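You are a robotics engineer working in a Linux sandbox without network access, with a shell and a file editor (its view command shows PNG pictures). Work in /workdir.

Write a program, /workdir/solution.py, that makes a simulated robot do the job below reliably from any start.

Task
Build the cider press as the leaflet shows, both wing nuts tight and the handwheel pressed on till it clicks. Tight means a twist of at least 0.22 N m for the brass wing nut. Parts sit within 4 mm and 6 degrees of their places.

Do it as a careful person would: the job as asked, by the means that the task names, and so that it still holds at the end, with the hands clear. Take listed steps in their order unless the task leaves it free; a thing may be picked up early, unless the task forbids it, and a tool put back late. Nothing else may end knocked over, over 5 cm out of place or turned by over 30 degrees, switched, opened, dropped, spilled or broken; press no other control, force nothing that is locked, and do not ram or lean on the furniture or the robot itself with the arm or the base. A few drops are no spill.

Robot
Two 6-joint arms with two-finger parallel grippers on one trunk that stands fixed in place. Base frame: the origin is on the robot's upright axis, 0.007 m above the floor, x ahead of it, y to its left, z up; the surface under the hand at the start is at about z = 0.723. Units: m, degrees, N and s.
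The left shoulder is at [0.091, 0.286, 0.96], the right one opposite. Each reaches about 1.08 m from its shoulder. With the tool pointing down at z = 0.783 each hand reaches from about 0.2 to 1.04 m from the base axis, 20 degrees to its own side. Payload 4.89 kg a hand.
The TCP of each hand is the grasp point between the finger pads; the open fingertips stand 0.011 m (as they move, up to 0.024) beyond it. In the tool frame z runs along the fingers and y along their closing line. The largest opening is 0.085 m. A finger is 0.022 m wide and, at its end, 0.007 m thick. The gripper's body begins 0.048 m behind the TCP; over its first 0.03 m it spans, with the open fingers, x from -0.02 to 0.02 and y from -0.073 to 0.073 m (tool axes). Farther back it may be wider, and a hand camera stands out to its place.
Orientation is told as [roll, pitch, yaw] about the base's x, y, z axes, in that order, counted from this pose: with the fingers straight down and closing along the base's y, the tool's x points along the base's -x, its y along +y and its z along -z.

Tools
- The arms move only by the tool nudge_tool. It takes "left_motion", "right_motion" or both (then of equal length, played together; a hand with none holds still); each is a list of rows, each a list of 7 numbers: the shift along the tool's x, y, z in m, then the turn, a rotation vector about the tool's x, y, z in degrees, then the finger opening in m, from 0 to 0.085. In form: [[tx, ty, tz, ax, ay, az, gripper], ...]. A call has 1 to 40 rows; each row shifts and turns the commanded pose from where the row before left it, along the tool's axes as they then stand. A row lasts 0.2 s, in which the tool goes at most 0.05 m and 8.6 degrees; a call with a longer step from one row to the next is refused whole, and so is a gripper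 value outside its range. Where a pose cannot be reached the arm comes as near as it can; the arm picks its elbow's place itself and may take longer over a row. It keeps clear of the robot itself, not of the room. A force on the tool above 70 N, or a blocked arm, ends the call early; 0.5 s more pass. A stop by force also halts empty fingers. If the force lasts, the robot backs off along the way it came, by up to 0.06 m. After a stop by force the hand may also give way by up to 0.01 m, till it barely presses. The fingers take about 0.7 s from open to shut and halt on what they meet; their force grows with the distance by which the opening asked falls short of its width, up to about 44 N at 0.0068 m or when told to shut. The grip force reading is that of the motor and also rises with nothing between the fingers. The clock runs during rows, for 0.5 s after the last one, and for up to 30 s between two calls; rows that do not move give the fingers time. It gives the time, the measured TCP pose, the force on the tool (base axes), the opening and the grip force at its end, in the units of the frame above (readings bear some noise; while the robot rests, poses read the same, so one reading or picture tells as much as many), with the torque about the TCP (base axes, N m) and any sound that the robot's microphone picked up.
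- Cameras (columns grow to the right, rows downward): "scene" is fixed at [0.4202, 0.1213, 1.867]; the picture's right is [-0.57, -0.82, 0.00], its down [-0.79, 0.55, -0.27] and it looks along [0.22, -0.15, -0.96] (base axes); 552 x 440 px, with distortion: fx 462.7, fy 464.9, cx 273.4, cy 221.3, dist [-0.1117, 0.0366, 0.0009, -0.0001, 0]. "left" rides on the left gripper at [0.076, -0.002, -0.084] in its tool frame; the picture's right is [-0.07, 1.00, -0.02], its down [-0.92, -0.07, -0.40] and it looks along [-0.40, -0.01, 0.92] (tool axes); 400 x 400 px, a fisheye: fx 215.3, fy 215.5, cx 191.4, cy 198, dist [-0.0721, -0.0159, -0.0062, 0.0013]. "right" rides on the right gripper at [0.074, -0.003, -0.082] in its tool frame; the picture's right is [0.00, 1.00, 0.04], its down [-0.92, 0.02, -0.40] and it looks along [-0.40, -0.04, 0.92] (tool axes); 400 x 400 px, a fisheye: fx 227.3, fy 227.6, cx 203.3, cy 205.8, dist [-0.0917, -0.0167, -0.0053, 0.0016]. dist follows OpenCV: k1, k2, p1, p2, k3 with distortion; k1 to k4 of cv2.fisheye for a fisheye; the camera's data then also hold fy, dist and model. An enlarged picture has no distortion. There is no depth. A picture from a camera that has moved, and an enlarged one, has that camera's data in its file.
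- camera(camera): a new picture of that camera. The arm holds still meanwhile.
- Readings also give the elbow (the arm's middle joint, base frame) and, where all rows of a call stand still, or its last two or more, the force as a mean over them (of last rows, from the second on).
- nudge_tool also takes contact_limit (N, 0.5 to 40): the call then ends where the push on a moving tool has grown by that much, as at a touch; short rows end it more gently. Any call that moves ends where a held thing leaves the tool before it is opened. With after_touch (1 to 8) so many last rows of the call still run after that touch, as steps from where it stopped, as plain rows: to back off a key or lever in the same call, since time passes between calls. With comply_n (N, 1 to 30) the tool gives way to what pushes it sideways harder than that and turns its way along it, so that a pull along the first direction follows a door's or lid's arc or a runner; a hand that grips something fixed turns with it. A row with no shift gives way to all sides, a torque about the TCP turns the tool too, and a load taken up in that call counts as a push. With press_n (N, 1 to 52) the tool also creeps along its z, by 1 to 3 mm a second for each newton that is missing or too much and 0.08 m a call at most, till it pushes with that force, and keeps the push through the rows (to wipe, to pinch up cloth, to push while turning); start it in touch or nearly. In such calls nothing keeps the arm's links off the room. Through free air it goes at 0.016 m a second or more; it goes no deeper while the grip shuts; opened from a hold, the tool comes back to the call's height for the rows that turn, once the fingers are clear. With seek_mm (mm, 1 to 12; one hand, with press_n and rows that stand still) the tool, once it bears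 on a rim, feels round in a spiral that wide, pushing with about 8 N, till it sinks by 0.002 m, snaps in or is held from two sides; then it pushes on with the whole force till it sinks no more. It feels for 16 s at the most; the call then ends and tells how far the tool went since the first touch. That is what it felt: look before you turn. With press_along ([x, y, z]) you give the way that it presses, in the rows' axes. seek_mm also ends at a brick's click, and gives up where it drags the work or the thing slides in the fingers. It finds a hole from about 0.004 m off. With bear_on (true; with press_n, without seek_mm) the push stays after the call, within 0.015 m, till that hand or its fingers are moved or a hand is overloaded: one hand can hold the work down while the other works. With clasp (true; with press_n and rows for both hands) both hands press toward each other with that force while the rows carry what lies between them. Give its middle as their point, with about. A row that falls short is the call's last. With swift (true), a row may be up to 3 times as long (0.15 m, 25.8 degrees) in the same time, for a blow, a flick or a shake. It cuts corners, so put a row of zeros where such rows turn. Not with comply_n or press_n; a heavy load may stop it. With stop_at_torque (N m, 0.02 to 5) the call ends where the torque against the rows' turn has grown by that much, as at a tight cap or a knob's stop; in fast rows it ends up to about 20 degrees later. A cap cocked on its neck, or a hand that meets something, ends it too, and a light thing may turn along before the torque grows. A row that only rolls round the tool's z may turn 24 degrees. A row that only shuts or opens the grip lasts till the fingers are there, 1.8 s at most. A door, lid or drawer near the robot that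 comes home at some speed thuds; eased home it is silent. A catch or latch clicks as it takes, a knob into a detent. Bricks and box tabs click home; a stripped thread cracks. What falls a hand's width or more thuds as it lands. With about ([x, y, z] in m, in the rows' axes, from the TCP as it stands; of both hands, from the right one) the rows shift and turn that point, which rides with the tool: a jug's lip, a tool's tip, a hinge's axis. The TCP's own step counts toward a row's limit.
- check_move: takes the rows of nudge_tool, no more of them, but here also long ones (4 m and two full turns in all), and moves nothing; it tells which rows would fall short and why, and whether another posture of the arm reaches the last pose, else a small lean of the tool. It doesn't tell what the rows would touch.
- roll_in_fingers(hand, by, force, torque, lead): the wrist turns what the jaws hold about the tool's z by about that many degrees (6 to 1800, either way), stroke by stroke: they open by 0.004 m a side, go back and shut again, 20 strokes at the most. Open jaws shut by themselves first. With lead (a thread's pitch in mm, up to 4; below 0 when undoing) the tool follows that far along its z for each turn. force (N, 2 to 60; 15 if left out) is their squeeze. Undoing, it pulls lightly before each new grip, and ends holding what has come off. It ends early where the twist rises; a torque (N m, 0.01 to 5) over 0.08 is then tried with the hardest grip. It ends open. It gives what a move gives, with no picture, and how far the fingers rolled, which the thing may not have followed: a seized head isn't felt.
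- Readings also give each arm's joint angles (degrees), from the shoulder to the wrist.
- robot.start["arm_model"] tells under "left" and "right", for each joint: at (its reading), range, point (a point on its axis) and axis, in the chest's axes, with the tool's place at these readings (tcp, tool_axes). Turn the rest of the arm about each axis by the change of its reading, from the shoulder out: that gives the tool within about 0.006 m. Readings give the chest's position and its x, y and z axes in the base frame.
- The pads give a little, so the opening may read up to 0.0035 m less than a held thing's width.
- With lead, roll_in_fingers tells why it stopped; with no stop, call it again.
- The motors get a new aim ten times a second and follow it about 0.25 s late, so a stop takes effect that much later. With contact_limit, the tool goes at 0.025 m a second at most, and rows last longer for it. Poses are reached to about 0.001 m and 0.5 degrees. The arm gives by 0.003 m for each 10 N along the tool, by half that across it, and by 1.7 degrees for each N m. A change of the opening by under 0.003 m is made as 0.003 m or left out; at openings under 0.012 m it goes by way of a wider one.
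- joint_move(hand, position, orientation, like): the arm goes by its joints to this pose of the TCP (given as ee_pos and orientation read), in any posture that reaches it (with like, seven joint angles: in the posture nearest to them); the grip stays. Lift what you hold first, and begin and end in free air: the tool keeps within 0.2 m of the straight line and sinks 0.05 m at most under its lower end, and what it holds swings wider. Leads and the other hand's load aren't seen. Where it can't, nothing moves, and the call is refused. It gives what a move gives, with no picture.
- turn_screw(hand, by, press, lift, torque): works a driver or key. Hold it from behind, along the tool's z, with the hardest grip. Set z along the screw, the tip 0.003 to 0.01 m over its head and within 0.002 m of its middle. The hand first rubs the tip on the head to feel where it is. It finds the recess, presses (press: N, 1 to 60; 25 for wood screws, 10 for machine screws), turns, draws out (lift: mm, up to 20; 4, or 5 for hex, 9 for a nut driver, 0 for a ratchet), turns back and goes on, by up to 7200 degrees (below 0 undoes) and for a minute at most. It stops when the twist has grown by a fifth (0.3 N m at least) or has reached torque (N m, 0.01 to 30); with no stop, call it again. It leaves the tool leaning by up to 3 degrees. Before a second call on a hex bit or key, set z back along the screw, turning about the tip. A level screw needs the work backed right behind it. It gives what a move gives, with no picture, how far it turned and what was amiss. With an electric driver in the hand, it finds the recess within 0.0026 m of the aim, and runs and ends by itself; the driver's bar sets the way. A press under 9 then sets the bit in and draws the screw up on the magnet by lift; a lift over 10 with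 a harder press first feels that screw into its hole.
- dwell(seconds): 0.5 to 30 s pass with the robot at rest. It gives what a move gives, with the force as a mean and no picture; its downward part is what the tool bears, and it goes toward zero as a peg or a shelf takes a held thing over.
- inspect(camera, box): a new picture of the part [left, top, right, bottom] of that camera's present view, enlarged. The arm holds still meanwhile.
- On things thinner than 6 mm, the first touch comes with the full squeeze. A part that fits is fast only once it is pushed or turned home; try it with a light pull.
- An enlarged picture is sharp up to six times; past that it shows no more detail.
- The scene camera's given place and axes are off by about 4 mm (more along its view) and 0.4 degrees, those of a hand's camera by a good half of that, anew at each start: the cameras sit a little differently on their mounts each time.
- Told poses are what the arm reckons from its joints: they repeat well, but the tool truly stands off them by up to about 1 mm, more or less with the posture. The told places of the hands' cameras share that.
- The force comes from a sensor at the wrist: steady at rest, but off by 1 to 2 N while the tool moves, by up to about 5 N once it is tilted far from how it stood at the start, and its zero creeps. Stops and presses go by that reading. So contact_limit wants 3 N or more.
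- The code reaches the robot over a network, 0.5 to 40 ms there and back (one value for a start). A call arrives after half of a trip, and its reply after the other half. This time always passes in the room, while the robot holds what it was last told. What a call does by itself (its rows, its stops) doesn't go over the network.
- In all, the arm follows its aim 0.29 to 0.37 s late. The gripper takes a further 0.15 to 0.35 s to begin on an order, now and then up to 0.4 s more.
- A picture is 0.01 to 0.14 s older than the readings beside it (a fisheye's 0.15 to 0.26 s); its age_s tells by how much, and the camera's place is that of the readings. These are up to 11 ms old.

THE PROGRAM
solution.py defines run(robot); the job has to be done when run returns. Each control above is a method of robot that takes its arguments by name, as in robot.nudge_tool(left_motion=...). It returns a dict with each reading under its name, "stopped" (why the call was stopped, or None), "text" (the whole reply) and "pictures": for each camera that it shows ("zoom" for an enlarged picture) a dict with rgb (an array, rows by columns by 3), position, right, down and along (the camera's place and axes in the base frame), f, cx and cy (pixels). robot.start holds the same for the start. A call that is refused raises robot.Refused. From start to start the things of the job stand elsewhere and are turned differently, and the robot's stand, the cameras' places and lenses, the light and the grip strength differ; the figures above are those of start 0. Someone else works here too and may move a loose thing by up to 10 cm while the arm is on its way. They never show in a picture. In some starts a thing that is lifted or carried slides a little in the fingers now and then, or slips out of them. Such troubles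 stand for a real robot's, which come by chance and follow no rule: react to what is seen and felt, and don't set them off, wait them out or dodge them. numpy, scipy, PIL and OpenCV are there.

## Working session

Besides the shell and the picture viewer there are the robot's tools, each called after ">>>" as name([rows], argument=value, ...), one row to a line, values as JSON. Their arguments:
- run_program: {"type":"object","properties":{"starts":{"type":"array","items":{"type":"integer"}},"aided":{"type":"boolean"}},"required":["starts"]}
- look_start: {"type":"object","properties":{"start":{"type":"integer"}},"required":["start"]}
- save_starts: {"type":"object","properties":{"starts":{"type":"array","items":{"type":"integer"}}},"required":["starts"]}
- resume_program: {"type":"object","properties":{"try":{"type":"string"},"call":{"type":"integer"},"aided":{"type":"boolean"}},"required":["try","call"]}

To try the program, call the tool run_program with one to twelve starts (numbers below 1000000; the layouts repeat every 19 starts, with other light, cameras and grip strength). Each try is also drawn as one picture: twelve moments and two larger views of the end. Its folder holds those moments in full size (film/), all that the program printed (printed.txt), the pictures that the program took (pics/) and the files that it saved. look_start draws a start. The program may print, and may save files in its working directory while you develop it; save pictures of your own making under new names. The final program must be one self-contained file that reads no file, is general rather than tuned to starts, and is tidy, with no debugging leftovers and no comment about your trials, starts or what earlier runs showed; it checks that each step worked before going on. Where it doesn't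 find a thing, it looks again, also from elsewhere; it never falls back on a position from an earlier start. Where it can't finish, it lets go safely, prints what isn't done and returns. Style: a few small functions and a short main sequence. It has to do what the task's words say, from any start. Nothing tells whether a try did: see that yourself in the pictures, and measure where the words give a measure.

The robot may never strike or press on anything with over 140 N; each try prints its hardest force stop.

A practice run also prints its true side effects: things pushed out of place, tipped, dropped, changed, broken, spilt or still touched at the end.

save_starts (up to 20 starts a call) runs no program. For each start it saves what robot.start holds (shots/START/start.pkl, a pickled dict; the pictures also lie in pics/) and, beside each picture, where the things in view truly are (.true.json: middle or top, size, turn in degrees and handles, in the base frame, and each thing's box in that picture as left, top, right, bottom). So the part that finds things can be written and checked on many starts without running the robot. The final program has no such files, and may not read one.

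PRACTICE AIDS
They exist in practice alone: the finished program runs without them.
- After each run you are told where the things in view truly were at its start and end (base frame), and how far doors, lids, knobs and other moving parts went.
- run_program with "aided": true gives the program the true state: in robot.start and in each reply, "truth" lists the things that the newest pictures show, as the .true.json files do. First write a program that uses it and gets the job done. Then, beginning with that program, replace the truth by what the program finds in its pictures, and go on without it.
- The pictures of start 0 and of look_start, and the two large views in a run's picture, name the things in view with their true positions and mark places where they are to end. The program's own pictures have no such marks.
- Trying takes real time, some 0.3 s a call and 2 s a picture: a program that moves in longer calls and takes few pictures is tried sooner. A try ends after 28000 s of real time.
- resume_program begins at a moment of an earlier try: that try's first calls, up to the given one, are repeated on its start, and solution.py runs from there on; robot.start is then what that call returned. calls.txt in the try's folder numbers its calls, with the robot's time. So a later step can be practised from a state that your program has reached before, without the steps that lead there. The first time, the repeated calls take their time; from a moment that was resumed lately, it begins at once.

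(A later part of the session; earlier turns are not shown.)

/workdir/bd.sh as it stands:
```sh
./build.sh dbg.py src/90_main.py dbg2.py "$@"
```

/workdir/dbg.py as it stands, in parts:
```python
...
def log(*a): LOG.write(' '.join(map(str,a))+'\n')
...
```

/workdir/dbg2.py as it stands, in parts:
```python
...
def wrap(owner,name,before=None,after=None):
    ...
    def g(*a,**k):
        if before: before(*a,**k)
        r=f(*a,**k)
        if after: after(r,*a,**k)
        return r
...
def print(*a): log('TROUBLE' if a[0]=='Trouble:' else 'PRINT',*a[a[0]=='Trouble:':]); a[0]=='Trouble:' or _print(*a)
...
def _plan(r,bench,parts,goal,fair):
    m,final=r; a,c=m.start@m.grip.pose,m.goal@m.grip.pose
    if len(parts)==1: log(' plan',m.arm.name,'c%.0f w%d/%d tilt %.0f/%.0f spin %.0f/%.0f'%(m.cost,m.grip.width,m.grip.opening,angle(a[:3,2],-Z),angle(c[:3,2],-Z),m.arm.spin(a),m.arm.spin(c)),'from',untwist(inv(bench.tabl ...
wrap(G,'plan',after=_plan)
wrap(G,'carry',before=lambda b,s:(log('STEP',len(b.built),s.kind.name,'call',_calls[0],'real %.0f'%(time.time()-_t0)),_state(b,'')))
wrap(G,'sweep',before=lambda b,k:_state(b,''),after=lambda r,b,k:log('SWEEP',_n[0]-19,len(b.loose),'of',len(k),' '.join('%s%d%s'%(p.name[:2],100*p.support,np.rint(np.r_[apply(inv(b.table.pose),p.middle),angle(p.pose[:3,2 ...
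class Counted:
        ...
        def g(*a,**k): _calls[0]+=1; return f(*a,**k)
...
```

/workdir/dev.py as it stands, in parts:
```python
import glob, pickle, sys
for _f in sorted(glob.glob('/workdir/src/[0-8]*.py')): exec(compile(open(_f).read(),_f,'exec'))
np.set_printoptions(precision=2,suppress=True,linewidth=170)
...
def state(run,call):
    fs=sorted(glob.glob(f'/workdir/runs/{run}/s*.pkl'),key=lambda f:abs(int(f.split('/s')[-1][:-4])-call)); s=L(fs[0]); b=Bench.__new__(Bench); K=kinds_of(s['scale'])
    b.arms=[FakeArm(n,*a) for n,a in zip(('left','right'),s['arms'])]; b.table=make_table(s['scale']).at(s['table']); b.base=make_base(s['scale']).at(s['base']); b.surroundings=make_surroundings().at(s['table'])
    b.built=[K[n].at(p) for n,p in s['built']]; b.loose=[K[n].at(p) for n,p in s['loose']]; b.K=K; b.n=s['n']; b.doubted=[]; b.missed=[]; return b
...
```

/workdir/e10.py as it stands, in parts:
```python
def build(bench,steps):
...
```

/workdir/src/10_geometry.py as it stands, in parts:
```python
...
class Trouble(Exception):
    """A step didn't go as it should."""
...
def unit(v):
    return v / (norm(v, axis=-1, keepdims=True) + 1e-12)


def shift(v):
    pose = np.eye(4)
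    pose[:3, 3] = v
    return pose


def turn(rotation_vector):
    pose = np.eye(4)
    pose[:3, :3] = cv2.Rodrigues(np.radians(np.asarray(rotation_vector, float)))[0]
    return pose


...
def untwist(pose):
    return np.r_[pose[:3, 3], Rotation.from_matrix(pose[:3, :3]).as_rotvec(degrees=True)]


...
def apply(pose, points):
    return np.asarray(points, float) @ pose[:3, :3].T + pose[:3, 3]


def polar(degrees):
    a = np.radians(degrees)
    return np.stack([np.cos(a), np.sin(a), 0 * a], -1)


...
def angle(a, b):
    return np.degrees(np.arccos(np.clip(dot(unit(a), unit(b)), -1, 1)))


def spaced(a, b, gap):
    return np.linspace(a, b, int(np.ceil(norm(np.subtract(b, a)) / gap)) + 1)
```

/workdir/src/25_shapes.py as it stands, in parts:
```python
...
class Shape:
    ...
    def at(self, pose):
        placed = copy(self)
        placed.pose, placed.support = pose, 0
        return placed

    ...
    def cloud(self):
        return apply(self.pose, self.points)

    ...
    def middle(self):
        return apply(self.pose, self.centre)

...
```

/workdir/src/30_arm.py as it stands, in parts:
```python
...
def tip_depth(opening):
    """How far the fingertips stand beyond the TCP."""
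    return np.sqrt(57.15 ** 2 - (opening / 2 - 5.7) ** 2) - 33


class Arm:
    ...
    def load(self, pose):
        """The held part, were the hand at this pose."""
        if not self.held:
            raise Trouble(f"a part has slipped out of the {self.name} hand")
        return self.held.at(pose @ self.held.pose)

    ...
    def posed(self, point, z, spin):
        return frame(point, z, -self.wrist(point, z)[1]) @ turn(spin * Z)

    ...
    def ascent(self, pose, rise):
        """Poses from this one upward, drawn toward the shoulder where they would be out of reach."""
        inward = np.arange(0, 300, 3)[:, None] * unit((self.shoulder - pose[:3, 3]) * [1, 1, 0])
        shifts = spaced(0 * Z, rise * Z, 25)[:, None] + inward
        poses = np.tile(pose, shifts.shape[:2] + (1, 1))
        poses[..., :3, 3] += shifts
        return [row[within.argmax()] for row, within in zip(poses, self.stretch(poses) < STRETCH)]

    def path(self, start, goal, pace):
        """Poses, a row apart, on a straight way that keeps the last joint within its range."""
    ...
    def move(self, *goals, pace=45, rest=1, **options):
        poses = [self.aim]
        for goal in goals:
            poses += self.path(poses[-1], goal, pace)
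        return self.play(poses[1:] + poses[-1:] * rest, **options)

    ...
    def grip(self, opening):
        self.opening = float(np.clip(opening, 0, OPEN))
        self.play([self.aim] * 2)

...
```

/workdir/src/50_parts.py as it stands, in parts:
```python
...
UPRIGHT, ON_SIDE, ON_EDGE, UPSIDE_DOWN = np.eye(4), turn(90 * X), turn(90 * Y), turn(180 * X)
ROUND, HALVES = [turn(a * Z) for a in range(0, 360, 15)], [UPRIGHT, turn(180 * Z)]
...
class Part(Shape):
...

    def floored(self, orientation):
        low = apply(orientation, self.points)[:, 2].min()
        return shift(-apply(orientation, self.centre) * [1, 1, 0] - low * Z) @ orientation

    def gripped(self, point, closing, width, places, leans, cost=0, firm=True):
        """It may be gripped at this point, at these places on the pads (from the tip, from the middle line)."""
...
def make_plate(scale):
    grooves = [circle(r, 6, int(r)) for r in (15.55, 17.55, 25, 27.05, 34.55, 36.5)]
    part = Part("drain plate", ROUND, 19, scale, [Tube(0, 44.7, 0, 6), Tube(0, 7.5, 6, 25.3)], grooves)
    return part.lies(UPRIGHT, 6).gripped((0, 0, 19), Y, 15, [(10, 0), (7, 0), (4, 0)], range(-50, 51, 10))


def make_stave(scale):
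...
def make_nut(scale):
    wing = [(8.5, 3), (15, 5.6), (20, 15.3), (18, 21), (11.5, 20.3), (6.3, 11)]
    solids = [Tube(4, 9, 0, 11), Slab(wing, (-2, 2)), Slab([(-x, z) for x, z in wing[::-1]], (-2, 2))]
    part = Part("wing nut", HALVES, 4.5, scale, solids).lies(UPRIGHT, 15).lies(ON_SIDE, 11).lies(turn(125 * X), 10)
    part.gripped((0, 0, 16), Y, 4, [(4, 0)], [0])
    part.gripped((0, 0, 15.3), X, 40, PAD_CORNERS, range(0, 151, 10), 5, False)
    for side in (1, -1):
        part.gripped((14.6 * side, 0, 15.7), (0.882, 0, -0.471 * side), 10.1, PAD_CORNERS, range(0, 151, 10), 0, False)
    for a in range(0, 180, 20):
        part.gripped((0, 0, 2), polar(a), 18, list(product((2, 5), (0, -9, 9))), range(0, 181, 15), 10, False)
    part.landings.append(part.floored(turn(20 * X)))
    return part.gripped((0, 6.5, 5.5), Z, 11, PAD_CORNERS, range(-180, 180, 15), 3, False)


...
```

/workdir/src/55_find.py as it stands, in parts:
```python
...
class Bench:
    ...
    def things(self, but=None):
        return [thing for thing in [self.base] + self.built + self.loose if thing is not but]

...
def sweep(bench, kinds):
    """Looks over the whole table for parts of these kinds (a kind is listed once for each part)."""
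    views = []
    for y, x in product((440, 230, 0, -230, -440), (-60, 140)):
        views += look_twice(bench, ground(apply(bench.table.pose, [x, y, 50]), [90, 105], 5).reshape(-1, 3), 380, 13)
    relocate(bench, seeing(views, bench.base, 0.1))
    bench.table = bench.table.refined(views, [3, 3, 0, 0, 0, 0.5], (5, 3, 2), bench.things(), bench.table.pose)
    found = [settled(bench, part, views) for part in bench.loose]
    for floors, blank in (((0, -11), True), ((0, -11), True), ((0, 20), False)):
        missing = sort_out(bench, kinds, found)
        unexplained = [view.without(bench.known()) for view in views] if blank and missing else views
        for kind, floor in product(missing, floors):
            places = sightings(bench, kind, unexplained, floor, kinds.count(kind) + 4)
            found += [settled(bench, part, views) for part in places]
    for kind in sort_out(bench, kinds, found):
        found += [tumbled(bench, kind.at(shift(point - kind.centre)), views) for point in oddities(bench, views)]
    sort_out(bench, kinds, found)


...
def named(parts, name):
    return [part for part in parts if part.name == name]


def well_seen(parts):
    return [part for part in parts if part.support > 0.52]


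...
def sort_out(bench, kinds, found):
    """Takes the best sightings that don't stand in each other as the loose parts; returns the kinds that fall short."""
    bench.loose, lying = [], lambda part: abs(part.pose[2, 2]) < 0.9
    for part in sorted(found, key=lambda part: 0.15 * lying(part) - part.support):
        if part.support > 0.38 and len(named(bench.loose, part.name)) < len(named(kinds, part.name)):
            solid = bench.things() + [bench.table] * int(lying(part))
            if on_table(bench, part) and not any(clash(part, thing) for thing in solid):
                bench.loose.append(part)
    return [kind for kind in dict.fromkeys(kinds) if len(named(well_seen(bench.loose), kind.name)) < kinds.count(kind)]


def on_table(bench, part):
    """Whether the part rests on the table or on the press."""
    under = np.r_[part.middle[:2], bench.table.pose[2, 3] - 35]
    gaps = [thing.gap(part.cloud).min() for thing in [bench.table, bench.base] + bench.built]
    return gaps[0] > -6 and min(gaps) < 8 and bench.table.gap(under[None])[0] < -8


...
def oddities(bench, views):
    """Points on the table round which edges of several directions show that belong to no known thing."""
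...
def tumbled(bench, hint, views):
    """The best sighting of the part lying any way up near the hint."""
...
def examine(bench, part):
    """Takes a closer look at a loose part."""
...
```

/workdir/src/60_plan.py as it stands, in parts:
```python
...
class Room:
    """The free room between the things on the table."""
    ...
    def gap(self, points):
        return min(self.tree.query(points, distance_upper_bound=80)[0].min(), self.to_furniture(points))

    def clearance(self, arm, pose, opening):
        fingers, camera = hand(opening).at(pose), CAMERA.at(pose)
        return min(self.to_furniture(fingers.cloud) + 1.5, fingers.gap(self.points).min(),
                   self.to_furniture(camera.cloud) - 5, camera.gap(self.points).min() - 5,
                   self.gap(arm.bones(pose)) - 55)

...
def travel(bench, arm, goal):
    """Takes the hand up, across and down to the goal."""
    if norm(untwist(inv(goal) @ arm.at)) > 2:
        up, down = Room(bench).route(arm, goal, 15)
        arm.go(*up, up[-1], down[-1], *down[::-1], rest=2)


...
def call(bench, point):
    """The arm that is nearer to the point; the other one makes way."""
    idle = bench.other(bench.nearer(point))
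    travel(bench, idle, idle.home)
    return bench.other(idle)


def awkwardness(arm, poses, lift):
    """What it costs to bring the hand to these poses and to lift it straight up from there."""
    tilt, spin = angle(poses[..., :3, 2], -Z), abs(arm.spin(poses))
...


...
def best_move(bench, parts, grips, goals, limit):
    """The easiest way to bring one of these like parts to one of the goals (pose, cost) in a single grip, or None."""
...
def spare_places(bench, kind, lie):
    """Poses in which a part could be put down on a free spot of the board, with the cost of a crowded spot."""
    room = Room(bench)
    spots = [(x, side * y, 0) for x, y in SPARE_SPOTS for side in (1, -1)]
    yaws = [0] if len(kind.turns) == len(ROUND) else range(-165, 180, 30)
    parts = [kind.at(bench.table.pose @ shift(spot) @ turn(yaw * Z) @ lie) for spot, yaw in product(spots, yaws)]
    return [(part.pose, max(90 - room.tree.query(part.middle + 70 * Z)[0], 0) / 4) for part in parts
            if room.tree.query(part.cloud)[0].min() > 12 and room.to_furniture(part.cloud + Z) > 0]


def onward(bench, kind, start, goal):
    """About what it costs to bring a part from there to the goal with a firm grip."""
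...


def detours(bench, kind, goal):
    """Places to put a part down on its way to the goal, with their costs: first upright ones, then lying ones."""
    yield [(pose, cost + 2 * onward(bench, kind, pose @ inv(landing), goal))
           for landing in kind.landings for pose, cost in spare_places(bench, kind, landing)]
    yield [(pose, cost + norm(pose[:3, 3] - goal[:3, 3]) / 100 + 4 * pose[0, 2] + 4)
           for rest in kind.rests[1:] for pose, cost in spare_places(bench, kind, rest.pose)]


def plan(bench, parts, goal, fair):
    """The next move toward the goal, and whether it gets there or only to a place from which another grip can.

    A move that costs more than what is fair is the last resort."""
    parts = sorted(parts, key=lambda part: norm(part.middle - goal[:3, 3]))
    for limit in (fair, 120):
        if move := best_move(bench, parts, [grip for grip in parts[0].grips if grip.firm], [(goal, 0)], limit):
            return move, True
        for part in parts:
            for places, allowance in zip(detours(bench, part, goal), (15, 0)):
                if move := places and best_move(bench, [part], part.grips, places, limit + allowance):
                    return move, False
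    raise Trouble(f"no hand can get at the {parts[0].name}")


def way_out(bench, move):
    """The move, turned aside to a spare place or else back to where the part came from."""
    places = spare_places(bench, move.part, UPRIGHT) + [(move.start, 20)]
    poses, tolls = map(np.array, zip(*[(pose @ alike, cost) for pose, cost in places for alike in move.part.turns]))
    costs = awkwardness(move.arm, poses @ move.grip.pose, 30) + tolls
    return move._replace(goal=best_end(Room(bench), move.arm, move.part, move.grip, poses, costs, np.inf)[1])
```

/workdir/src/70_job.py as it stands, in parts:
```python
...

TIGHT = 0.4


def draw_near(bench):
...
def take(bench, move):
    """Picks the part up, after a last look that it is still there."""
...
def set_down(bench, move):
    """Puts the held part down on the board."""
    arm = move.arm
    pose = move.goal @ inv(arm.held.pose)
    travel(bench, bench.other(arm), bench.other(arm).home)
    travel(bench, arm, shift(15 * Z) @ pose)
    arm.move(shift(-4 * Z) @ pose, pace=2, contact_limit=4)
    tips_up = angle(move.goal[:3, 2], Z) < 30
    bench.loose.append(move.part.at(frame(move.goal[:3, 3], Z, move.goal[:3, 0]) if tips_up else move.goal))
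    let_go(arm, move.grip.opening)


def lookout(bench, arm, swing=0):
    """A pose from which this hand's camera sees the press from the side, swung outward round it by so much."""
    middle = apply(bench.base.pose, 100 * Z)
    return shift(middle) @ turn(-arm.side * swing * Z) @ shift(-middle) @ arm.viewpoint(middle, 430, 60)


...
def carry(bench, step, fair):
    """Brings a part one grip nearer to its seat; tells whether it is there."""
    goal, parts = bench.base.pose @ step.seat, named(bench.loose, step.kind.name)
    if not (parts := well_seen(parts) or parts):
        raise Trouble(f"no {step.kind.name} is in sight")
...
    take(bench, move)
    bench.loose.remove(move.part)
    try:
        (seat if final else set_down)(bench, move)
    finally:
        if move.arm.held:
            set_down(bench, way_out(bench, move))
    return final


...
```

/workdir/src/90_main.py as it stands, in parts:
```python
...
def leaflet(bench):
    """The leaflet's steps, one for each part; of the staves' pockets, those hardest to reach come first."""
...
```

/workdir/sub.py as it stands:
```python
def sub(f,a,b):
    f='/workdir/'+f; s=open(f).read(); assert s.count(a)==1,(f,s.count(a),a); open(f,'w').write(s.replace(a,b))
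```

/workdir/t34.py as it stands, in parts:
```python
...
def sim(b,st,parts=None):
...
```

```bash
cd /workdir && cat > /tmp/p4.py <<'EOF'
import sys; sys.path.insert(0,'/workdir')
from sub import sub
sub('src/55_find.py','''        found += [tumbled(bench, kind.at(shift(point - kind.centre)), views) for point in oddities(bench, views)]
''','''        hints = oddities(bench, views) + [apply(bench.base.pose, 55 * Z)]
        found += [tumbled(bench, kind.at(shift(point - kind.centre)), views) for point in hints]
''')
sub('src/60_plan.py','''    yield [(pose, cost + norm(pose[:3, 3] - goal[:3, 3]) / 100 + 4 * pose[0, 2] + 4)
           for rest in kind.rests[1:] for pose, cost in spare_places(bench, kind, rest.pose)]
''','''    lies = [(rest.pose, 4) for rest in part.rests[1:]] + [(part.floored(turn(untwist(part.pose)[3:])), 12)]
    yield [(pose, cost + norm(pose[:3, 3] - goal[:3, 3]) / 100 + 4 * pose[0, 2] + toll)
           for lie, toll in lies for pose, cost in spare_places(bench, part, lie)]
''')
sub('src/60_plan.py','def detours(bench, kind, goal):','def detours(bench, part, goal):')
sub('src/60_plan.py','''onward(bench, kind, pose @ inv(landing), goal))
           for landing in kind.landings for pose, cost in spare_places(bench, kind, landing)]''','''onward(bench, part, pose @ inv(landing), goal))
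           for landing in part.landings for pose, cost in spare_places(bench, part, landing)]''')
sub('src/60_plan.py','''    yaws = [0] if len(kind.turns) == len(ROUND) else range(-165, 180, 30)''','''    yaws = [0] if len(kind.turns) == len(ROUND) and lie[2, 2] > 0.99 else range(-165, 180, 30)''')
sub('src/70_job.py','''def lookout(''','''def tease(bench, part):
    """Presses the shut fingertips on a part that no hand can grip, and draws it into the open."""
    arm, room, around = call(bench, part.middle), Room(bench, part), bench.things(part) + [bench.table]
    blocked = lambda way: any(thing.gap(part.cloud + way + 2 * Z).min() < -0.5 for thing in around)
    cost = lambda way: (3 * sum(map(blocked, spaced(0 * Z, way, 8))) + sum(map(blocked, way + 12 * COMPASS[::4]))
                        + 99 * off_table(bench, part.middle + way) + norm(way + 10 * X) / 50)
    way = min(np.vstack([length * COMPASS for length in (15, 30, 60, 100, 150)]), key=cost)
    top = part.cloud[part.cloud[:, 2] > part.cloud[:, 2].max() - 2].mean(0)
    poses = [arm.posed(top - tip_depth(0) * z, z, spin) for spin in range(-90, 91, 15)
             for z in [unit(lean * X - Z) for lean in (0, 0.25, 0.5, 0.8)]]
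    pose = min(poses, key=lambda pose: awkwardness(arm, pose, 30) - 5 * min(room.clearance(arm, pose, 0), 6))
    arm.grip(0)
    travel(bench, arm, shift(20 * Z) @ pose)
    arm.move(shift(-4 * Z) @ pose, pace=1, contact_limit=3)
    arm.move(shift(way) @ arm.aim, pace=4, contact_limit=6)
    arm.move(*arm.ascent(arm.aim, 60))


def lookout(''')
sub('src/70_job.py','TIGHT = 0.4\n','TIGHT = 0.4\nCOMPASS = polar(np.arange(0, 360, 10))\n')
sub('src/55_find.py','''def on_table(bench, part):
    """Whether the part rests on the table or on the press."""
    under = np.r_[part.middle[:2], bench.table.pose[2, 3] - 35]
    gaps = [thing.gap(part.cloud).min() for thing in [bench.table, bench.base] + bench.built]
    return gaps[0] > -6 and min(gaps) < 8 and bench.table.gap(under[None])[0] < -8
''','''def off_table(bench, point):
    return bench.table.gap(np.r_[point[:2], bench.table.pose[2, 3] - 35][None])[0] > -8


def resting(bench, part):
    """Whether the part rests on the table or on the press."""
    gaps = [thing.gap(part.cloud).min() for thing in [bench.table, bench.base] + bench.built]
    return gaps[0] > -6 and min(gaps) < 8 and not off_table(bench, part.middle)
''')
sub('src/55_find.py','if on_table(bench, part) and','if resting(bench, part) and')
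sub('src/60_plan.py','''    raise Trouble(f"no hand can get at the {parts[0].name}")''','''    tease(bench, parts[0])
    raise Trouble(f"no hand could get at the {parts[0].name}")''')
sub('src/70_job.py','''    if not (parts := well_seen(parts) or parts):
''','''    in_the_way = [part for part in parts if norm((part.middle - bench.base.middle)[:2]) < 100]
    if not (parts := in_the_way or well_seen(parts) or parts):
''')
EOF
python3 /tmp/p4.py; python3 - <<'EOF'
from dev import *
b=state('022_start105',407); print(apply(inv(b.base.pose),b.base.middle))
EOF
sed -n '/^def carry/,/^def press_views/p' src/70_job.py
```

```text
[-14.17   0.    90.73]
def carry(bench, step, fair):
    """Brings a part one grip nearer to its seat; tells whether it is there."""
    goal, parts = bench.base.pose @ step.seat, named(bench.loose, step.kind.name)
    in_the_way = [part for part in parts if norm((part.middle - bench.base.middle)[:2]) < 100]
    if not (parts := in_the_way or well_seen(parts) or parts):
        raise Trouble(f"no {step.kind.name} is in sight")
    part = plan(bench, parts, goal, fair)[0].part if len(parts) > 1 else parts[0]
    move, final = plan(bench, [examine(bench, part)], goal, fair)
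    take(bench, move)
    bench.loose.remove(move.part)
    try:
        (seat if final else set_down)(bench, move)
    finally:
        if move.arm.held:
            set_down(bench, way_out(bench, move))
    return final


def press_views(bench):
```

```bash
cd /workdir && cat > /tmp/p5.py <<'EOF'
import sys; sys.path.insert(0,'/workdir')
from sub import sub
sub('src/60_plan.py','''    tease(bench, parts[0])
    raise Trouble(f"no hand could get at the {parts[0].name}")''','''    return None, False''')
sub('src/70_job.py','''    in_the_way = [part for part in parts if norm((part.middle - bench.base.middle)[:2]) < 100]''','''    in_the_way = [part for part in parts if norm(part.middle[:2] - bench.base.pose[:2, 3]) < 90]''')
sub('src/70_job.py','''    part = plan(bench, parts, goal, fair)[0].part if len(parts) > 1 else parts[0]
    move, final = plan(bench, [examine(bench, part)], goal, fair)
''','''    move = parts[1:] and plan(bench, parts, goal, fair)[0]
    part = examine(bench, move.part if move else parts[0])
    move, final = plan(bench, [part], goal, fair)
    if not move:
        return tease(bench, part)
''')
sub('src/70_job.py','''    cost = lambda way: (3 * sum(map(blocked, spaced(0 * Z, way, 8))) + sum(map(blocked, way + 12 * COMPASS[::4]))
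                        + 99 * off_table(bench, part.middle + way) + norm(way + 10 * X) / 50)
    way = min(np.vstack([length * COMPASS for length in (15, 30, 60, 100, 150)]), key=cost)
    top =''','''    top =''')
sub('src/70_job.py','''    arm, room, around = call(bench, part.middle), Room(bench, part), bench.things(part) + [bench.table]
    blocked = lambda way: any(thing.gap(part.cloud + way + 2 * Z).min() < -0.5 for thing in around)
''','''    arm, room = call(bench, part.middle), Room(bench, part)
''')
sub('src/70_job.py','''    arm.move(shift(way) @ arm.aim, pace=4, contact_limit=6)
''','''    arm.move(shift(way_into_open(bench, part)) @ arm.aim, pace=4, contact_limit=6)
    part.pose = shift((arm.at - pose)[:3, 3] * [1, 1, 0]) @ part.pose
''')
sub('src/70_job.py','COMPASS = polar(np.arange(0, 360, 10))\n','')
sub('src/60_plan.py','''def way_out(''','''def way_into_open(bench, part):
    """A level shift along which the part can slide, and after which there is room for a finger all round it."""
    around, compass = bench.things(part) + [bench.table], polar(np.arange(0, 360, 10))
    blocked = lambda way: any(thing.gap(part.cloud + way + 2 * Z).min() < -0.5 for thing in around)

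    def cost(way):
        crowding = 3 * sum(map(blocked, spaced(0 * Z, way, 8))) + sum(map(blocked, way + 12 * compass[::4]))
        end = part.middle + way
        return crowding + 99 * off_table(bench, end) + norm(way) / 50 + abs(end[0] - bench.table.pose[0, 3] - 40) / 40

    return min(np.vstack([length * compass for length in (15, 30, 60, 100, 150)]), key=cost)


def way_out(''')
sub('src/50_parts.py','''    return part.lies(UPRIGHT, 6).gripped((0, 0, 19), Y, 15, [(10, 0), (7, 0), (4, 0)], range(-50, 51, 10))
''','''    part.lies(UPRIGHT, 6).gripped((0, 0, 19), Y, 15, [(10, 0), (7, 0), (4, 0)], range(-50, 51, 10))
    return part.rights_itself(35).gripped((-39, 0, 3), Z, 6, [(5, 0), (10, 0)], range(-60, 61, 20), firm=False)
''')
sub('src/50_parts.py','''    part.landings.append(part.floored(turn(20 * X)))
    return part.gripped(''','''    return part.rights_itself(20).gripped(''')
sub('src/50_parts.py','''    def floored(self''','''    def rights_itself(self, tilt):
        """Let go at this tilt, it falls upright."""
        self.landings.append(self.floored(turn(tilt * X)))
        return self

    def floored(self''')
sub('src/70_job.py','angle(move.goal[:3, 2], Z) < 30','angle(move.goal[:3, 2], Z) < 40')
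sub('dbg2.py',"    m,final=r; a,c=","    m,final=r\n    if not m: return log(' plan none',len(parts))\n    a,c=")
EOF
python3 /tmp/p5.py; cat > e11.py <<'EOF'
DROP=[0]; _play=Arm.play; RNG=[0]
def _dropping(arm,poses,**o):
    names=[f.name for f in traceback.extract_stack()]
    if DROP[0] and arm.held and 'seat' in names and DROP[0] in names:
        k=max(1,int(len(poses)*RNG[0].uniform(0.35 if DROP[0]=='travel' else 0.1,.95))); DROP[0]=0
        _play(arm,poses[:k]); log('DROP',k,len(poses),apply(inv(B[0].base.pose),arm.load(arm.at).middle).round()); arm.opening=arm.width+8; _play(arm,(poses+poses[-1:]*3)[k:k+2]); arm.held=None; return 'dropping (test)'
    return _play(arm,poses,**o)
Arm.play=_dropping
B=[0]; _fit_part=fit_part; seen=set()
def flip_plate(bench):
    p=examine(bench,named(bench.loose,'drain plate')[0])
    m=best_move(bench,[p],[g for g in p.grips if g.firm],spare_places(bench,p,p.floored(turn(105*X))),150)
    if m: take(bench,m); bench.loose.remove(p); set_down(bench,m); bench.loose.pop(); raise Trouble('flipped (test)')
def fit_part(bench,step,count):
    B[0]=bench; n=len(bench.built); RNG[0]=RNG[0] or np.random.default_rng(int(bench.base.pose[0,3]*10))
    if n==14: raise RuntimeError('test over')
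    if n not in seen:
        seen.add(n)
        if n==1: flip_plate(bench)
        elif n not in (3,5,7): DROP[0]='leave_edge' if n in (2,6) else 'travel'
    return _fit_part(bench,step,count)
EOF
./bd.sh e11.py; cat > t38.py <<'EOF'
from t34 import *
for run in ('022_start105','022_start108','022_start109'):
  for spot,yaw in (((100,200),0),((120,-220),90),((60,150),200)):
    b=state(run,90); p=named(b.loose,'drain plate')[0]; b.loose.remove(p); b.loose.append(p.at(b.table.pose@shift([*spot,0])@turn(yaw*Z)@p.floored(turn(152.6*X))))
    try: print(run,spot,sim(b,leaflet(b)[1]))
    except AttributeError: print('none')
EOF
OMP_NUM_THREADS=1 python3 t38.py
```

```text
none
none
022_start105 (60, 150) drL c59(g6) w6 t64/55 ->dr0[65, 330, 36, 35] | drL c13(g4) w15 t15/20
none
none
022_start108 (60, 150) drL c33(g6) w6 t65/55 ->dr0[130, 270, 36, 35] | drL c12(g4) w15 t15/20
none
none
022_start109 (60, 150) drL c70(g6) w6 t64/55 ->dr0[130, 270, 36, 35] | drL c13(g4) w15 t16/20
```

```bash
cd /workdir && python3 - <<'EOF'
from sub import sub
sub('e11.py',"    if n not in seen:","""    tries[n]=tries.get(n,0)+1
    if n==1 and tries[n]>3: return bench.built.append(step.kind.at(bench.base.pose@step.seat))
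    if tries[n]>5: raise RuntimeError('stuck')
    if n not in seen:""")
sub('e11.py',"seen=set()","seen=set(); tries={}; _build=build\ndef build(b,s): _build(b,s); _build(b,s)")
EOF
./bd.sh e11.py
```

```text
(no output)
```

>>> run_program(starts=[108,102], aided=true)

```text
start 108: the program ran to its end; ended at 110 s after 66 calls; force stops 0; side effects: none; picture: runs/026_start108/film.png
truly, at the start (base frame, m): drain plate middle [0.807, 0.354, 0.752], turned 26.0 degrees; black foot hoop middle [0.783, 0.565, 0.753], turned -46.0 degrees; steel top hoop middle [0.846, -0.224, 0.747], turned 158.0 degrees; screw beam middle [0.879, 0.129, 0.784], turned 104.0 degrees; oak stave middle [0.634, 0.31, 0.79], turned 77.0 degrees; oak stave middle [0.654, 0.358, 0.79], turned 91.0 degrees; oak stave middle [0.626, 0.44, 0.79], turned 81.0 degrees; oak stave middle [0.714, 0.312, 0.79], turned -87.0 degrees; oak stave middle [0.711, 0.362, 0.79], turned 89.0 degrees; oak stave middle [0.708, 0.428, 0.79], turned 93.0 degrees; oak stave middle [0.69, -0.075, 0.79], turned 93.0 degrees; oak stave middle [0.677, -0.142, 0.79], turned 96.0 degrees; oak stave middle [0.659, -0.211, 0.79], turned 91.0 degrees; oak stave middle [0.711, -0.091, 0.79], turned -105.0 degrees; oak stave middle [0.734, -0.14, 0.79], turned 93.0 degrees; oak stave middle [0.736, -0.181, 0.79], turned -86.0 degrees
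truly, at the end (base frame, m): drain plate middle [0.807, 0.354, 0.752], turned 26.0 degrees; black foot hoop middle [0.783, 0.565, 0.753], turned -46.0 degrees; steel top hoop middle [0.846, -0.224, 0.747], turned 158.0 degrees; screw beam middle [0.879, 0.129, 0.784], turned 104.0 degrees; oak stave middle [0.634, 0.31, 0.79], turned 77.0 degrees; oak stave middle [0.654, 0.358, 0.79], turned 91.0 degrees; oak stave middle [0.626, 0.44, 0.79], turned 81.0 degrees; oak stave middle [0.714, 0.312, 0.79], turned -87.0 degrees; oak stave middle [0.711, 0.362, 0.79], turned 89.0 degrees; oak stave middle [0.708, 0.428, 0.79], turned 93.0 degrees; oak stave middle [0.69, -0.075, 0.79], turned 93.0 degrees; oak stave middle [0.677, -0.142, 0.79], turned 96.0 degrees; oak stave middle [0.659, -0.211, 0.79], turned 91.0 degrees; oak stave middle [0.711, -0.091, 0.79], turned -105.0 degrees; oak stave middle [0.734, -0.14, 0.79], turned 93.0 degrees; oak stave middle [0.736, -0.181, 0.79], turned -86.0 degrees
CRASH TypeError('<lambda>() takes 2 positional arguments but 3 were given')

start 102: the program ran to its end; ended at 131 s after 72 calls; force stops 0; side effects: none; picture: runs/026_start102/film.png
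truly, at the start (base frame, m): drain plate middle [0.975, 0.255, 0.764], turned -168.0 degrees; black foot hoop middle [1.002, 0.408, 0.767], turned -110.0 degrees; steel top hoop middle [0.941, -0.298, 0.759], turned -64.0 degrees; screw beam middle [1.014, 0.03, 0.794], turned -77.0 degrees; oak stave middle [0.811, 0.268, 0.8], turned 86.0 degrees; oak stave middle [0.815, 0.316, 0.8], turned 81.0 degrees; oak stave middle [0.804, 0.364, 0.8], turned 85.0 degrees; oak stave middle [0.858, 0.226, 0.8], turned 70.0 degrees; oak stave middle [0.871, 0.311, 0.8], turned -94.0 degrees; oak stave middle [0.87, 0.395, 0.8], turned 82.0 degrees; oak stave middle [0.756, -0.102, 0.8], turned 83.0 degrees; oak stave middle [0.766, -0.178, 0.8], turned 84.0 degrees; oak stave middle [0.741, -0.232, 0.8], turned 73.0 degrees; oak stave middle [0.825, -0.149, 0.8], turned 85.0 degrees; oak stave middle [0.822, -0.183, 0.8], turned 84.0 degrees; oak stave middle [0.79, -0.237, 0.8], turned 97.0 degrees
truly, at the end (base frame, m): drain plate middle [0.973, 0.256, 0.764], turned -168.0 degrees; black foot hoop middle [1.0, 0.408, 0.767], turned -110.0 degrees; steel top hoop middle [0.938, -0.298, 0.759], turned -64.0 degrees; screw beam middle [1.011, 0.03, 0.794], turned -77.0 degrees; oak stave middle [0.807, 0.269, 0.8], turned 86.0 degrees; oak stave middle [0.812, 0.316, 0.8], turned 81.0 degrees; oak stave middle [0.8, 0.364, 0.8], turned 85.0 degrees; oak stave middle [0.855, 0.226, 0.8], turned 70.0 degrees; oak stave middle [0.868, 0.311, 0.8], turned -94.0 degrees; oak stave middle [0.867, 0.395, 0.8], turned 82.0 degrees; oak stave middle [0.753, -0.101, 0.8], turned 83.0 degrees; oak stave middle [0.763, -0.178, 0.8], turned 84.0 degrees; oak stave middle [0.738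, -0.232, 0.8], turned 73.0 degrees; oak stave middle [0.822, -0.149, 0.8], turned 85.0 degrees; oak stave middle [0.819, -0.183, 0.8], turned 84.0 degrees; oak stave middle [0.786, -0.236, 0.8], turned 97.0 degrees
CRASH TypeError('<lambda>() takes 2 positional arguments but 3 were given')
```

```bash
cd /workdir && python3 - <<'EOF'
from sub import sub
sub('dbg2.py',"wrap(G,'carry',before=lambda b,s:","wrap(G,'tease',before=lambda b,p:log(' tease',way_into_open(b,p).round()))\nwrap(G,'carry',before=lambda b,s,f:")
EOF
./bd.sh e11.py; head -5 runs/026_start102/log.txt | cut -c1-200
```

```text
  base sup 0.74 [7.2 0.3 0.2]
  fit sweep 13 sup 0.30 [-0.7 -1.  -0. ]
SWEEP 13 19 of 19 wi64[-78, -357, 7, 90] wi65[-108, 262, 9, 92] oa59[-84, 296, 49, 0]
Traceback (most recent call last):
  File "solution.py", line 1586, in run
```

>>> run_program(starts=[108,102], aided=true)

```text
start 108: the program ran to its end; ended at 642 s after 296 calls; force stops 0; side effects: none; picture: runs/027_start108/film.png
truly, at the start (base frame, m): drain plate middle [0.807, 0.354, 0.752], turned 26.0 degrees; black foot hoop middle [0.783, 0.565, 0.753], turned -46.0 degrees; steel top hoop middle [0.846, -0.224, 0.747], turned 158.0 degrees; screw beam middle [0.879, 0.129, 0.784], turned 104.0 degrees; oak stave middle [0.634, 0.31, 0.79], turned 77.0 degrees; oak stave middle [0.654, 0.358, 0.79], turned 91.0 degrees; oak stave middle [0.626, 0.44, 0.79], turned 81.0 degrees; oak stave middle [0.714, 0.312, 0.79], turned -87.0 degrees; oak stave middle [0.711, 0.362, 0.79], turned 89.0 degrees; oak stave middle [0.708, 0.428, 0.79], turned 93.0 degrees; oak stave middle [0.69, -0.075, 0.79], turned 93.0 degrees; oak stave middle [0.677, -0.142, 0.79], turned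 96.0 degrees; oak stave middle [0.659, -0.211, 0.79], turned 91.0 degrees; oak stave middle [0.711, -0.091, 0.79], turned -105.0 degrees; oak stave middle [0.734, -0.14, 0.79], turned 93.0 degrees; oak stave middle [0.736, -0.181, 0.79], turned -86.0 degrees
truly, at the end (base frame, m): drain plate middle [0.807, 0.354, 0.752], turned 26.0 degrees; black foot hoop middle [0.783, 0.565, 0.753], turned -46.0 degrees; steel top hoop middle [0.846, -0.224, 0.747], turned 158.0 degrees; screw beam middle [0.879, 0.129, 0.784], turned 104.0 degrees; oak stave middle [0.634, 0.31, 0.79], turned 77.0 degrees; oak stave middle [0.654, 0.358, 0.79], turned 91.0 degrees; oak stave middle [0.626, 0.44, 0.79], turned 81.0 degrees; oak stave middle [0.714, 0.312, 0.79], turned -87.0 degrees; oak stave middle [0.711, 0.362, 0.79], turned 89.0 degrees; oak stave middle [0.708, 0.428, 0.79], turned 93.0 degrees; oak stave middle [0.69, -0.075, 0.79], turned 93.0 degrees; oak stave middle [0.677, -0.142, 0.79], turned 96.0 degrees; oak stave middle [0.659, -0.211, 0.79], turned 91.0 degrees; oak stave middle [0.711, -0.091, 0.79], turned -105.0 degrees; oak stave middle [0.734, -0.14, 0.79], turned 93.0 degrees; oak stave middle [0.736, -0.181, 0.79], turned -86.0 degrees
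CRASH RuntimeError('stuck')

start 102: the program ran to its end; ended at 2637 s after 1050 calls; force stops 1, the hardest at 80 N; side effects: none; picture: runs/027_start102/film.png
truly, at the start (base frame, m): drain plate middle [0.975, 0.255, 0.764], turned -168.0 degrees; black foot hoop middle [1.002, 0.408, 0.767], turned -110.0 degrees; steel top hoop middle [0.941, -0.298, 0.759], turned -64.0 degrees; screw beam middle [1.014, 0.03, 0.794], turned -77.0 degrees; oak stave middle [0.811, 0.268, 0.8], turned 86.0 degrees; oak stave middle [0.815, 0.316, 0.8], turned 81.0 degrees; oak stave middle [0.804, 0.364, 0.8], turned 85.0 degrees; oak stave middle [0.858, 0.226, 0.8], turned 70.0 degrees; oak stave middle [0.871, 0.311, 0.8], turned -94.0 degrees; oak stave middle [0.87, 0.395, 0.8], turned 82.0 degrees; oak stave middle [0.756, -0.102, 0.8], turned 83.0 degrees; oak stave middle [0.766, -0.178, 0.8], turned 84.0 degrees; oak stave middle [0.741, -0.232, 0.8], turned 73.0 degrees; oak stave middle [0.825, -0.149, 0.8], turned 85.0 degrees; oak stave middle [0.822, -0.183, 0.8], turned 84.0 degrees; oak stave middle [0.79, -0.237, 0.8], turned 97.0 degrees
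truly, at the end (base frame, m): drain plate middle [0.919, 0.426, 0.765], turned 23.0 degrees; black foot hoop middle [0.825, 0.066, 0.785], turned -64.0 degrees; steel top hoop middle [0.938, -0.298, 0.759], turned -64.0 degrees; screw beam middle [1.011, 0.03, 0.794], turned -77.0 degrees; oak stave middle [0.845, 0.117, 0.818], turned -21.0 degrees; oak stave middle [0.877, 0.048, 0.818], turned -110.0 degrees; oak stave middle [0.895, 0.296, 0.765], turned 65.0 degrees; oak stave middle [0.879, 0.075, 0.818], turned 99.0 degrees; oak stave middle [0.868, 0.101, 0.818], turned -51.0 degrees; oak stave middle [0.902, 0.352, 0.765], turned -135.0 degrees; oak stave middle [0.86, 0.025, 0.818], turned 39.0 degrees; oak stave middle [0.791, 0.108, 0.818], turned 40.0 degrees; oak stave middle [0.91, -0.132, 0.756], turned 133.0 degrees; oak stave middle [0.866, -0.182, 0.763], turned -98.0 degrees; oak stave middle [0.817, 0.12, 0.818], turned 10.0 degrees; oak stave middle [0.812, 0.5, 0.751], turned -126.0 degrees
CRASH RuntimeError('stuck')
```

```bash
cd /workdir && head -24 runs/027_start108/log.txt | cut -c1-210; echo; grep -v "fit \|base sup\|  meas\|mv seat\|  seated" runs/027_start102/log.txt | sed -e 's/#[0-9]* \[[^]]*\]//' -e 's/F \[.*Tz [^ ]*//' -e 's/spin [^ ]*//' -e 's/ real [0-9]*//' -e 's/wi[0-9]*\[[^]]*\]//g' | tr -s ' ' | awk '/^STEP|^SWEEP/{printf "\n"} {printf "%s |", $0}' | cut -c1-330
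```

```text
  base sup 0.75 [ 0.   0.2 -0. ]
  fit sweep 13 sup 0.37 [-1.5 -0.3  0.1]
SWEEP 13 18 of 19 wi64[190, 226, 10, 90] wi66[-129, -381, -3, 89] oa59[-8, 198, 47, 1]
  base sup 0.78 [ 0.1 -0.4  0.1]
  seated 33 black sup 0.21/0.55 [-0.3 -0.   0.   0.5 -0.1 -0. ]
STEP 0 black foot hoop call 70 real 170
TROUBLE no black foot hoop is in sight
  base sup 0.74 [-0.2  0.4 -0.1]
  fit sweep 35 sup 0.41 [ 0.1 -0.1 -0. ]
SWEEP 35 19 of 19 bl42[72, 447, 18, 3] wi59[190, 226, 9, 92] wi67[-129, -381, -4, 88] oa54[-90, 329, 50, 1]
STEP 0 black foot hoop call 112 real 256
TROUBLE the black foot hoop isn't where it was
  base sup 0.76 [ 0. -0.  0.]
  fit sweep 57 sup 0.40 [-0.1  0.1  0. ]
SWEEP 57 18 of 19 wi61[191, 226, 8, 93] oa49[-90, 329, 49, 0] wi66[-129, -381, -4, 88] sc56[149, 7, 43, 1] oa59[-49, -189, 49, 0]
  base sup 0.77 [ 0.  -0.3  0.2]
  seated 77 black sup 0.21/0.55 [-0.   0.2 -0.1 -0.2 -0.4  0. ]
STEP 0 black foot hoop call 162 real 469
TROUBLE no black foot hoop is in sight
  base sup 0.76 [ 0.   0.4 -0.2]
  fit sweep 79 sup 0.38 [ 0.1 -0.2 -0. ]
SWEEP 79 18 of 19 oa45[-90, 329, 48, 0] wi62[191, 226, 7, 88] wi64[-129, -381, -4, 89] sc54[150, 7, 43, 2] oa59[-9, 314, 48, 1]
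  base sup 0.78 [-0.1 -0.6  0.1]
  seated 99 black sup 0.19/0.55 [-0.2  0.1  0.1  0.3 -0.3 -0. ]


SWEEP 13 19 of 19 oa61[-84, 296, 49, 0] |
STEP 0 black foot hoop call 72 | exam 33 sup 0.83 [ 0.1 -0.4 0.8] tilt 0 | plan left c11 w3/15 tilt 0/0 from [111. 359. -2. 0. 0. 122.] FINAL | mv take l dz -0.0 w 3.5  |DROP 15 30 [ 70. 198. 227.] | mv travel l dz -0.3 w 12.0 thud |TROUBLE the left hand was dropping (test) |
SWEEP 36 19 of 19 oa54[-22, 253, 48, 2] bl59[28, 175, 28, 5] |
STEP 0 black foot hoop call 126 | exam 56 sup 0.81 [ 0.6 -0.2 -0.4] tilt 5 | plan left c9 w3/15 tilt 5/0 from [ 27. 175. 11. -2. 5. 6.] FINAL | mv take l dz 0.1 w 3.5  | exam 63 sup 0.77 [ 0.4 0. -0.4] tilt 0 | mv take l dz 0.2 w 14.7  | mv set_down l dz 1.7 w 14.7  |TROUBLE flipped (test) |
SWEEP 66 18 of 18 oa54[-22, 254, 48, 6] dr63[50, 363, 10, 155] |
STEP 1 drain plate call 206 | exam 86 sup 0.83 [-0.3 0.3 0.9] tilt 156 | plan none 1 | tease [-15. 0. 0.] | mv tease l dz -0.5 w 0.0  | mv tease l dz 0.1 w 0.0  |
STEP 1 drain plate call 216 |TROUBLE the drain plate isn't where it was |
SWEEP 90 18 of 18 oa54[-20, 255, 48, 6] dr68[52, 361, 11, 178] |
STEP 1 drain plate call 261 | exam 110 sup 0.72 [ 0.5 -0.2 -0.4] tilt 179 | plan none 1 | tease [-14. 5. 0.] | mv tease l dz 6.1 w 0.0 touch  | mv tease l dz 1.0 w 0.0  |
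STEP 1 drain plate call 271 | exam 112 sup 0.63 [10.3 -4.2 0.1] tilt 178 | plan none 1 | tease [-11. 10. 0.] | mv tease l dz 5.6 w 0.0 touch  | mv tease l dz 0.3 w 0.0  |
STEP 1 drain plate call 280 | exam 114 sup 0.67 [ 8.5 -7. -0.1] tilt 178 | plan none 1 | tease [-10. 11. 0.] | mv tease l dz 5.8 w 0.0 touch  | mv tease l dz 0.2 w 0.0  |
STEP 1 drain plate call 289 | exam 116 sup 0.60 [ 8.1 -10.1 0.6] tilt 177 | plan none 1 | tease [-11. 10. 0.] | mv tease l dz 4.6 w 0.0 touch  | mv tease l dz 0.1 w 0.0  |
STEP 1 drain plate call 298 | exam 118 sup 0.65 [ 7.7 -6.9 -0.7] tilt 178 | plan none 1 | tease [-15. 0. 0.] | mv tease l dz 5.9 w 0.0 touch  | mv tease l dz -0.1 w 0.0  |
STEP 1 drain plate call 307 | exam 120 sup 0.70 [7.8 0.7 0.1] tilt 178 | plan none 1 | tease [ 0. 60. 0.] | mv tease l dz 5.8 w 0.0 touch  | mv tease l dz -0.1 w 0.0  |TROUBLE the drain plate isn't in its place |
SWEEP 122 18 of 18 dr58[30, 369, 12, 178] |
STEP 2 oak stave call 359 | exam 142 sup 0.81 [ 0.2 -0.2 0.3] tilt 0 | plan left c8 w9/21 tilt 0/0 from [-17. 333. -1. 0. 0. -93.] FINAL | mv take l dz 0.3 w 9.2  |DROP 5 9 [ 9. 332. 93.] |TROUBLE the left hand was dropping (test) |
SWEEP 145 17 of 17 oa53[-17, 256, 47, 10] oa77[13, 285, 14, 101] |
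STEP 2 oak stave call 413 | exam 165 sup 0.74 [-0.9 -4. 0.4] tilt 5 | plan left c9 w9/21 tilt 5/0 from [-14. 254. -1. 6. -1. -88.] FINAL | mv take l dz 0.7 w 9.5  |
STEP 3 oak stave call 436 | exam 172 sup 0.86 [ 0.2 -0.1 0.8] tilt 0 | plan left c11 w9/21 tilt 10/10 from [ -12. 163. -1. 0. 0. -104.] FINAL | mv take l dz 0.2 w 9.2  |
STEP 4 oak stave call 458 | exam 179 sup 0.78 [ 0.2 -0.1 0.3] tilt 0 | plan left c7 w9/21 tilt 5/5 from [-64. 201. -0. 0. -0. 92.] FINAL | mv take l dz 0.1 w 9.2  |DROP 23 27 [ 14. 52. 141.] |TROUBLE the left hand was dropping (test) |
SWEEP 182 15 of 15 oa42[-73, 226, 64, 2] oa72[13, 285, 14, 101]  |
STEP 4 oak stave call 513 | exam 202 sup 0.82 [0.2 0.3 0.9] tilt 0 | plan left c8 w9/21 tilt 5/5 from [-80. 296. -0. 0. -0. 91.] FINAL | mv take l dz -0.1 w 9.2  | mv travel l dz 24.3 w 9.2 the force on the tool passed its limit at 80 N (t  | mv travel l dz 177.2 w 0.0 the held thing left the tool; the commanded pose thud |TROUB
SWEEP 205 14 of 15 oa66[20, 237, 14, 101] oa75[21, 294, 13, 99] |
STEP 5 oak stave call 573 | exam 227 sup 0.79 [ 0.5 -0.2 0.6] tilt 0 | plan left c11 w9/21 tilt 0/0 from [-64. 249. -1. 0. 0. -93.] FINAL | mv take l dz -0.0 w 9.2  |
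STEP 6 oak stave call 595 | exam 234 sup 0.86 [ 0.1 -0.1 0.5] tilt 0 | plan right c12 w9/21 tilt 10/10 from [ -8. -214. -1. 0. 0. -90.] FINAL | mv take r dz -0.1 w 9.2  |DROP 4 8 [ 17. -215. 73.] |TROUBLE the right hand was dropping (test) |
SWEEP 237 13 of 13 oa59[20, 237, 14, 100] oa64[54, -242, 3, 91] oa78[21, 294, 13, 99] |
STEP 6 oak stave call 650 | exam 257 sup 0.87 [ 0.6 -0.1 0. ] tilt 0 | plan right c13 w9/21 tilt 10/10 from [ -8. -248. -1. -0. 0. -89.] FINAL | mv take r dz -0.3 w 9.2  |
STEP 7 oak stave call 672 | exam 264 sup 0.94 [-0.1 0. 0.4] tilt 0 | plan left c9 w9/21 tilt 0/0 from [ -81. -173. -1. 0. 0. -89.] FINAL | mv take l dz -0.4 w 9.2  |
STEP 8 oak stave call 696 | exam 271 sup 0.78 [ 0.7 0. -0.7] tilt 0 | plan right c11 w9/21 tilt 5/5 from [ -35. -304. -2. -0. -0. -77.] FINAL | mv take r dz -0.2 w 9.2  |DROP 23 35 [-40. -22. 259.] | mv travel r dz 0.8 w 17.3 thud |TROUBLE the right hand was dropping (test) |
SWEEP 274 11 of 11 oa67[56, -242, 3, 90] oa68[20, 236, 13, 100] oa70[22, 293, 12, 99] oa71[-129, -43, 7, 70]  |
STEP 8 oak stave call 752 | exam 294 sup 0.83 [-0.1 0.2 0.7] tilt 0 | plan right c10 w9/21 tilt 5/5 from [ -64. -248. -0. 0. -0. 90.] FINAL | mv take r dz 0.0 w 9.2  |
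STEP 9 oak stave call 773 | exam 301 sup 0.91 [0.3 0.2 0.4] tilt 0 | plan right c11 w9/21 tilt 0/0 from [ -84. -304. -0. 0. -0. -99.] FINAL | mv take r dz -0.2 w 9.2  |DROP 12 28 [ 59. -248. 261.] | mv travel r dz -0.2 w 17.3 thud |TROUBLE the right hand was dropping (test) |
SWEEP 304 10 of 10 oa49[-130, -46, 22, 87] oa71[54, -241, 2, 90] oa74[-129, -42, 8, 70] oa76[21, 237, 13, 101] oa82[22, 294, 12, 99] |
STEP 9 oak stave call 830 | exam 324 sup 0.66 [0.8 0.7 1. ] tilt 67 | plan none 1 | tease [-14. 5. 0.] | mv tease l dz 4.3 w 0.0 touch  | mv tease l dz 0.2 w 0.0  |
STEP 9 oak stave call 840 | exam 326 sup 0.79 [ 0. -0. 1.3] tilt 90 | plan left c41 w21/33 tilt 30/60 from [ 103. -241. 3. -68. -70. 69.] [ -60. 375. 0. -0. -0. -165.] | mv take l dz 0.5 w 20.8  | mv travel l dz 50.7 w 0.0 the held thing left the tool; the commanded pose  |TROUBLE the left hand was stopped in row 7 (left hand): 
SWEEP 329 10 of 10 oa57[-129, -46, 17, 81] oa59[-127, -39, 8, 93] oa74[21, 237, 13, 101] oa79[-129, -49, 7, 72] oa80[22, 294, 12, 99] |
STEP 9 oak stave call 894 |TROUBLE the oak stave isn't where it was |
SWEEP 351 10 of 10 oa56[-126, -35, 21, 85] oa67[38, -242, 11, 99] oa72[21, 237, 13, 101] oa76[22, 294, 13, 99] oa87[-129, -49, 7, 72] |
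STEP 9 oak stave call 940 | exam 371 sup 0.44 [-3.3 -5.9 0.4] tilt 80 | plan left c32 w21/33 tilt 55/45 from [-118. 5. 30. -18. -132. 110.] [-60. 375. 0. 0. 0. -75.] |TROUBLE the oak stave isn't where it was |
SWEEP 374 10 of 10 oa54[-127, -40, 20, 77] oa68[-129, -49, 7, 72] oa71[38, -242, 11, 99] oa73[21, 236, 13, 101] oa76[22, 293, 12, 99] |
STEP 9 oak stave call 990 | exam 394 sup 0.51 [-2.2 -3.9 -0.3] tilt 69 | plan left c31 w21/33 tilt 11/60 from [-138. -89. 2. -69. 2. -16.] [ -60. 375. 0. -0. -0. -165.] | mv take l dz 0.5 w 20.8  | mv set_down l dz 15.2 w 20.8 touch  | mv let_go l dz -0.1 w 33.5 thud |
STEP 9 oak stave call 1004 |TROUBLE the oak stave isn't where it was |
SWEEP 399 10 of 10 oa52[78, -187, 3, 90] oa66[38, -242, 11, 99] oa73[21, 237, 13, 101] oa82[22, 294, 12, 99] oa86[-83, 432, -1, 84] |Traceback (most recent call last): | File "solution.py", line 1587, in run | try: _run(Counted(robot)) | ~~~~^^^^^^^^^^^^^^^^ | File "solution.py", line 1510, in run | build(bench, steps) | ~~~~~^^
```

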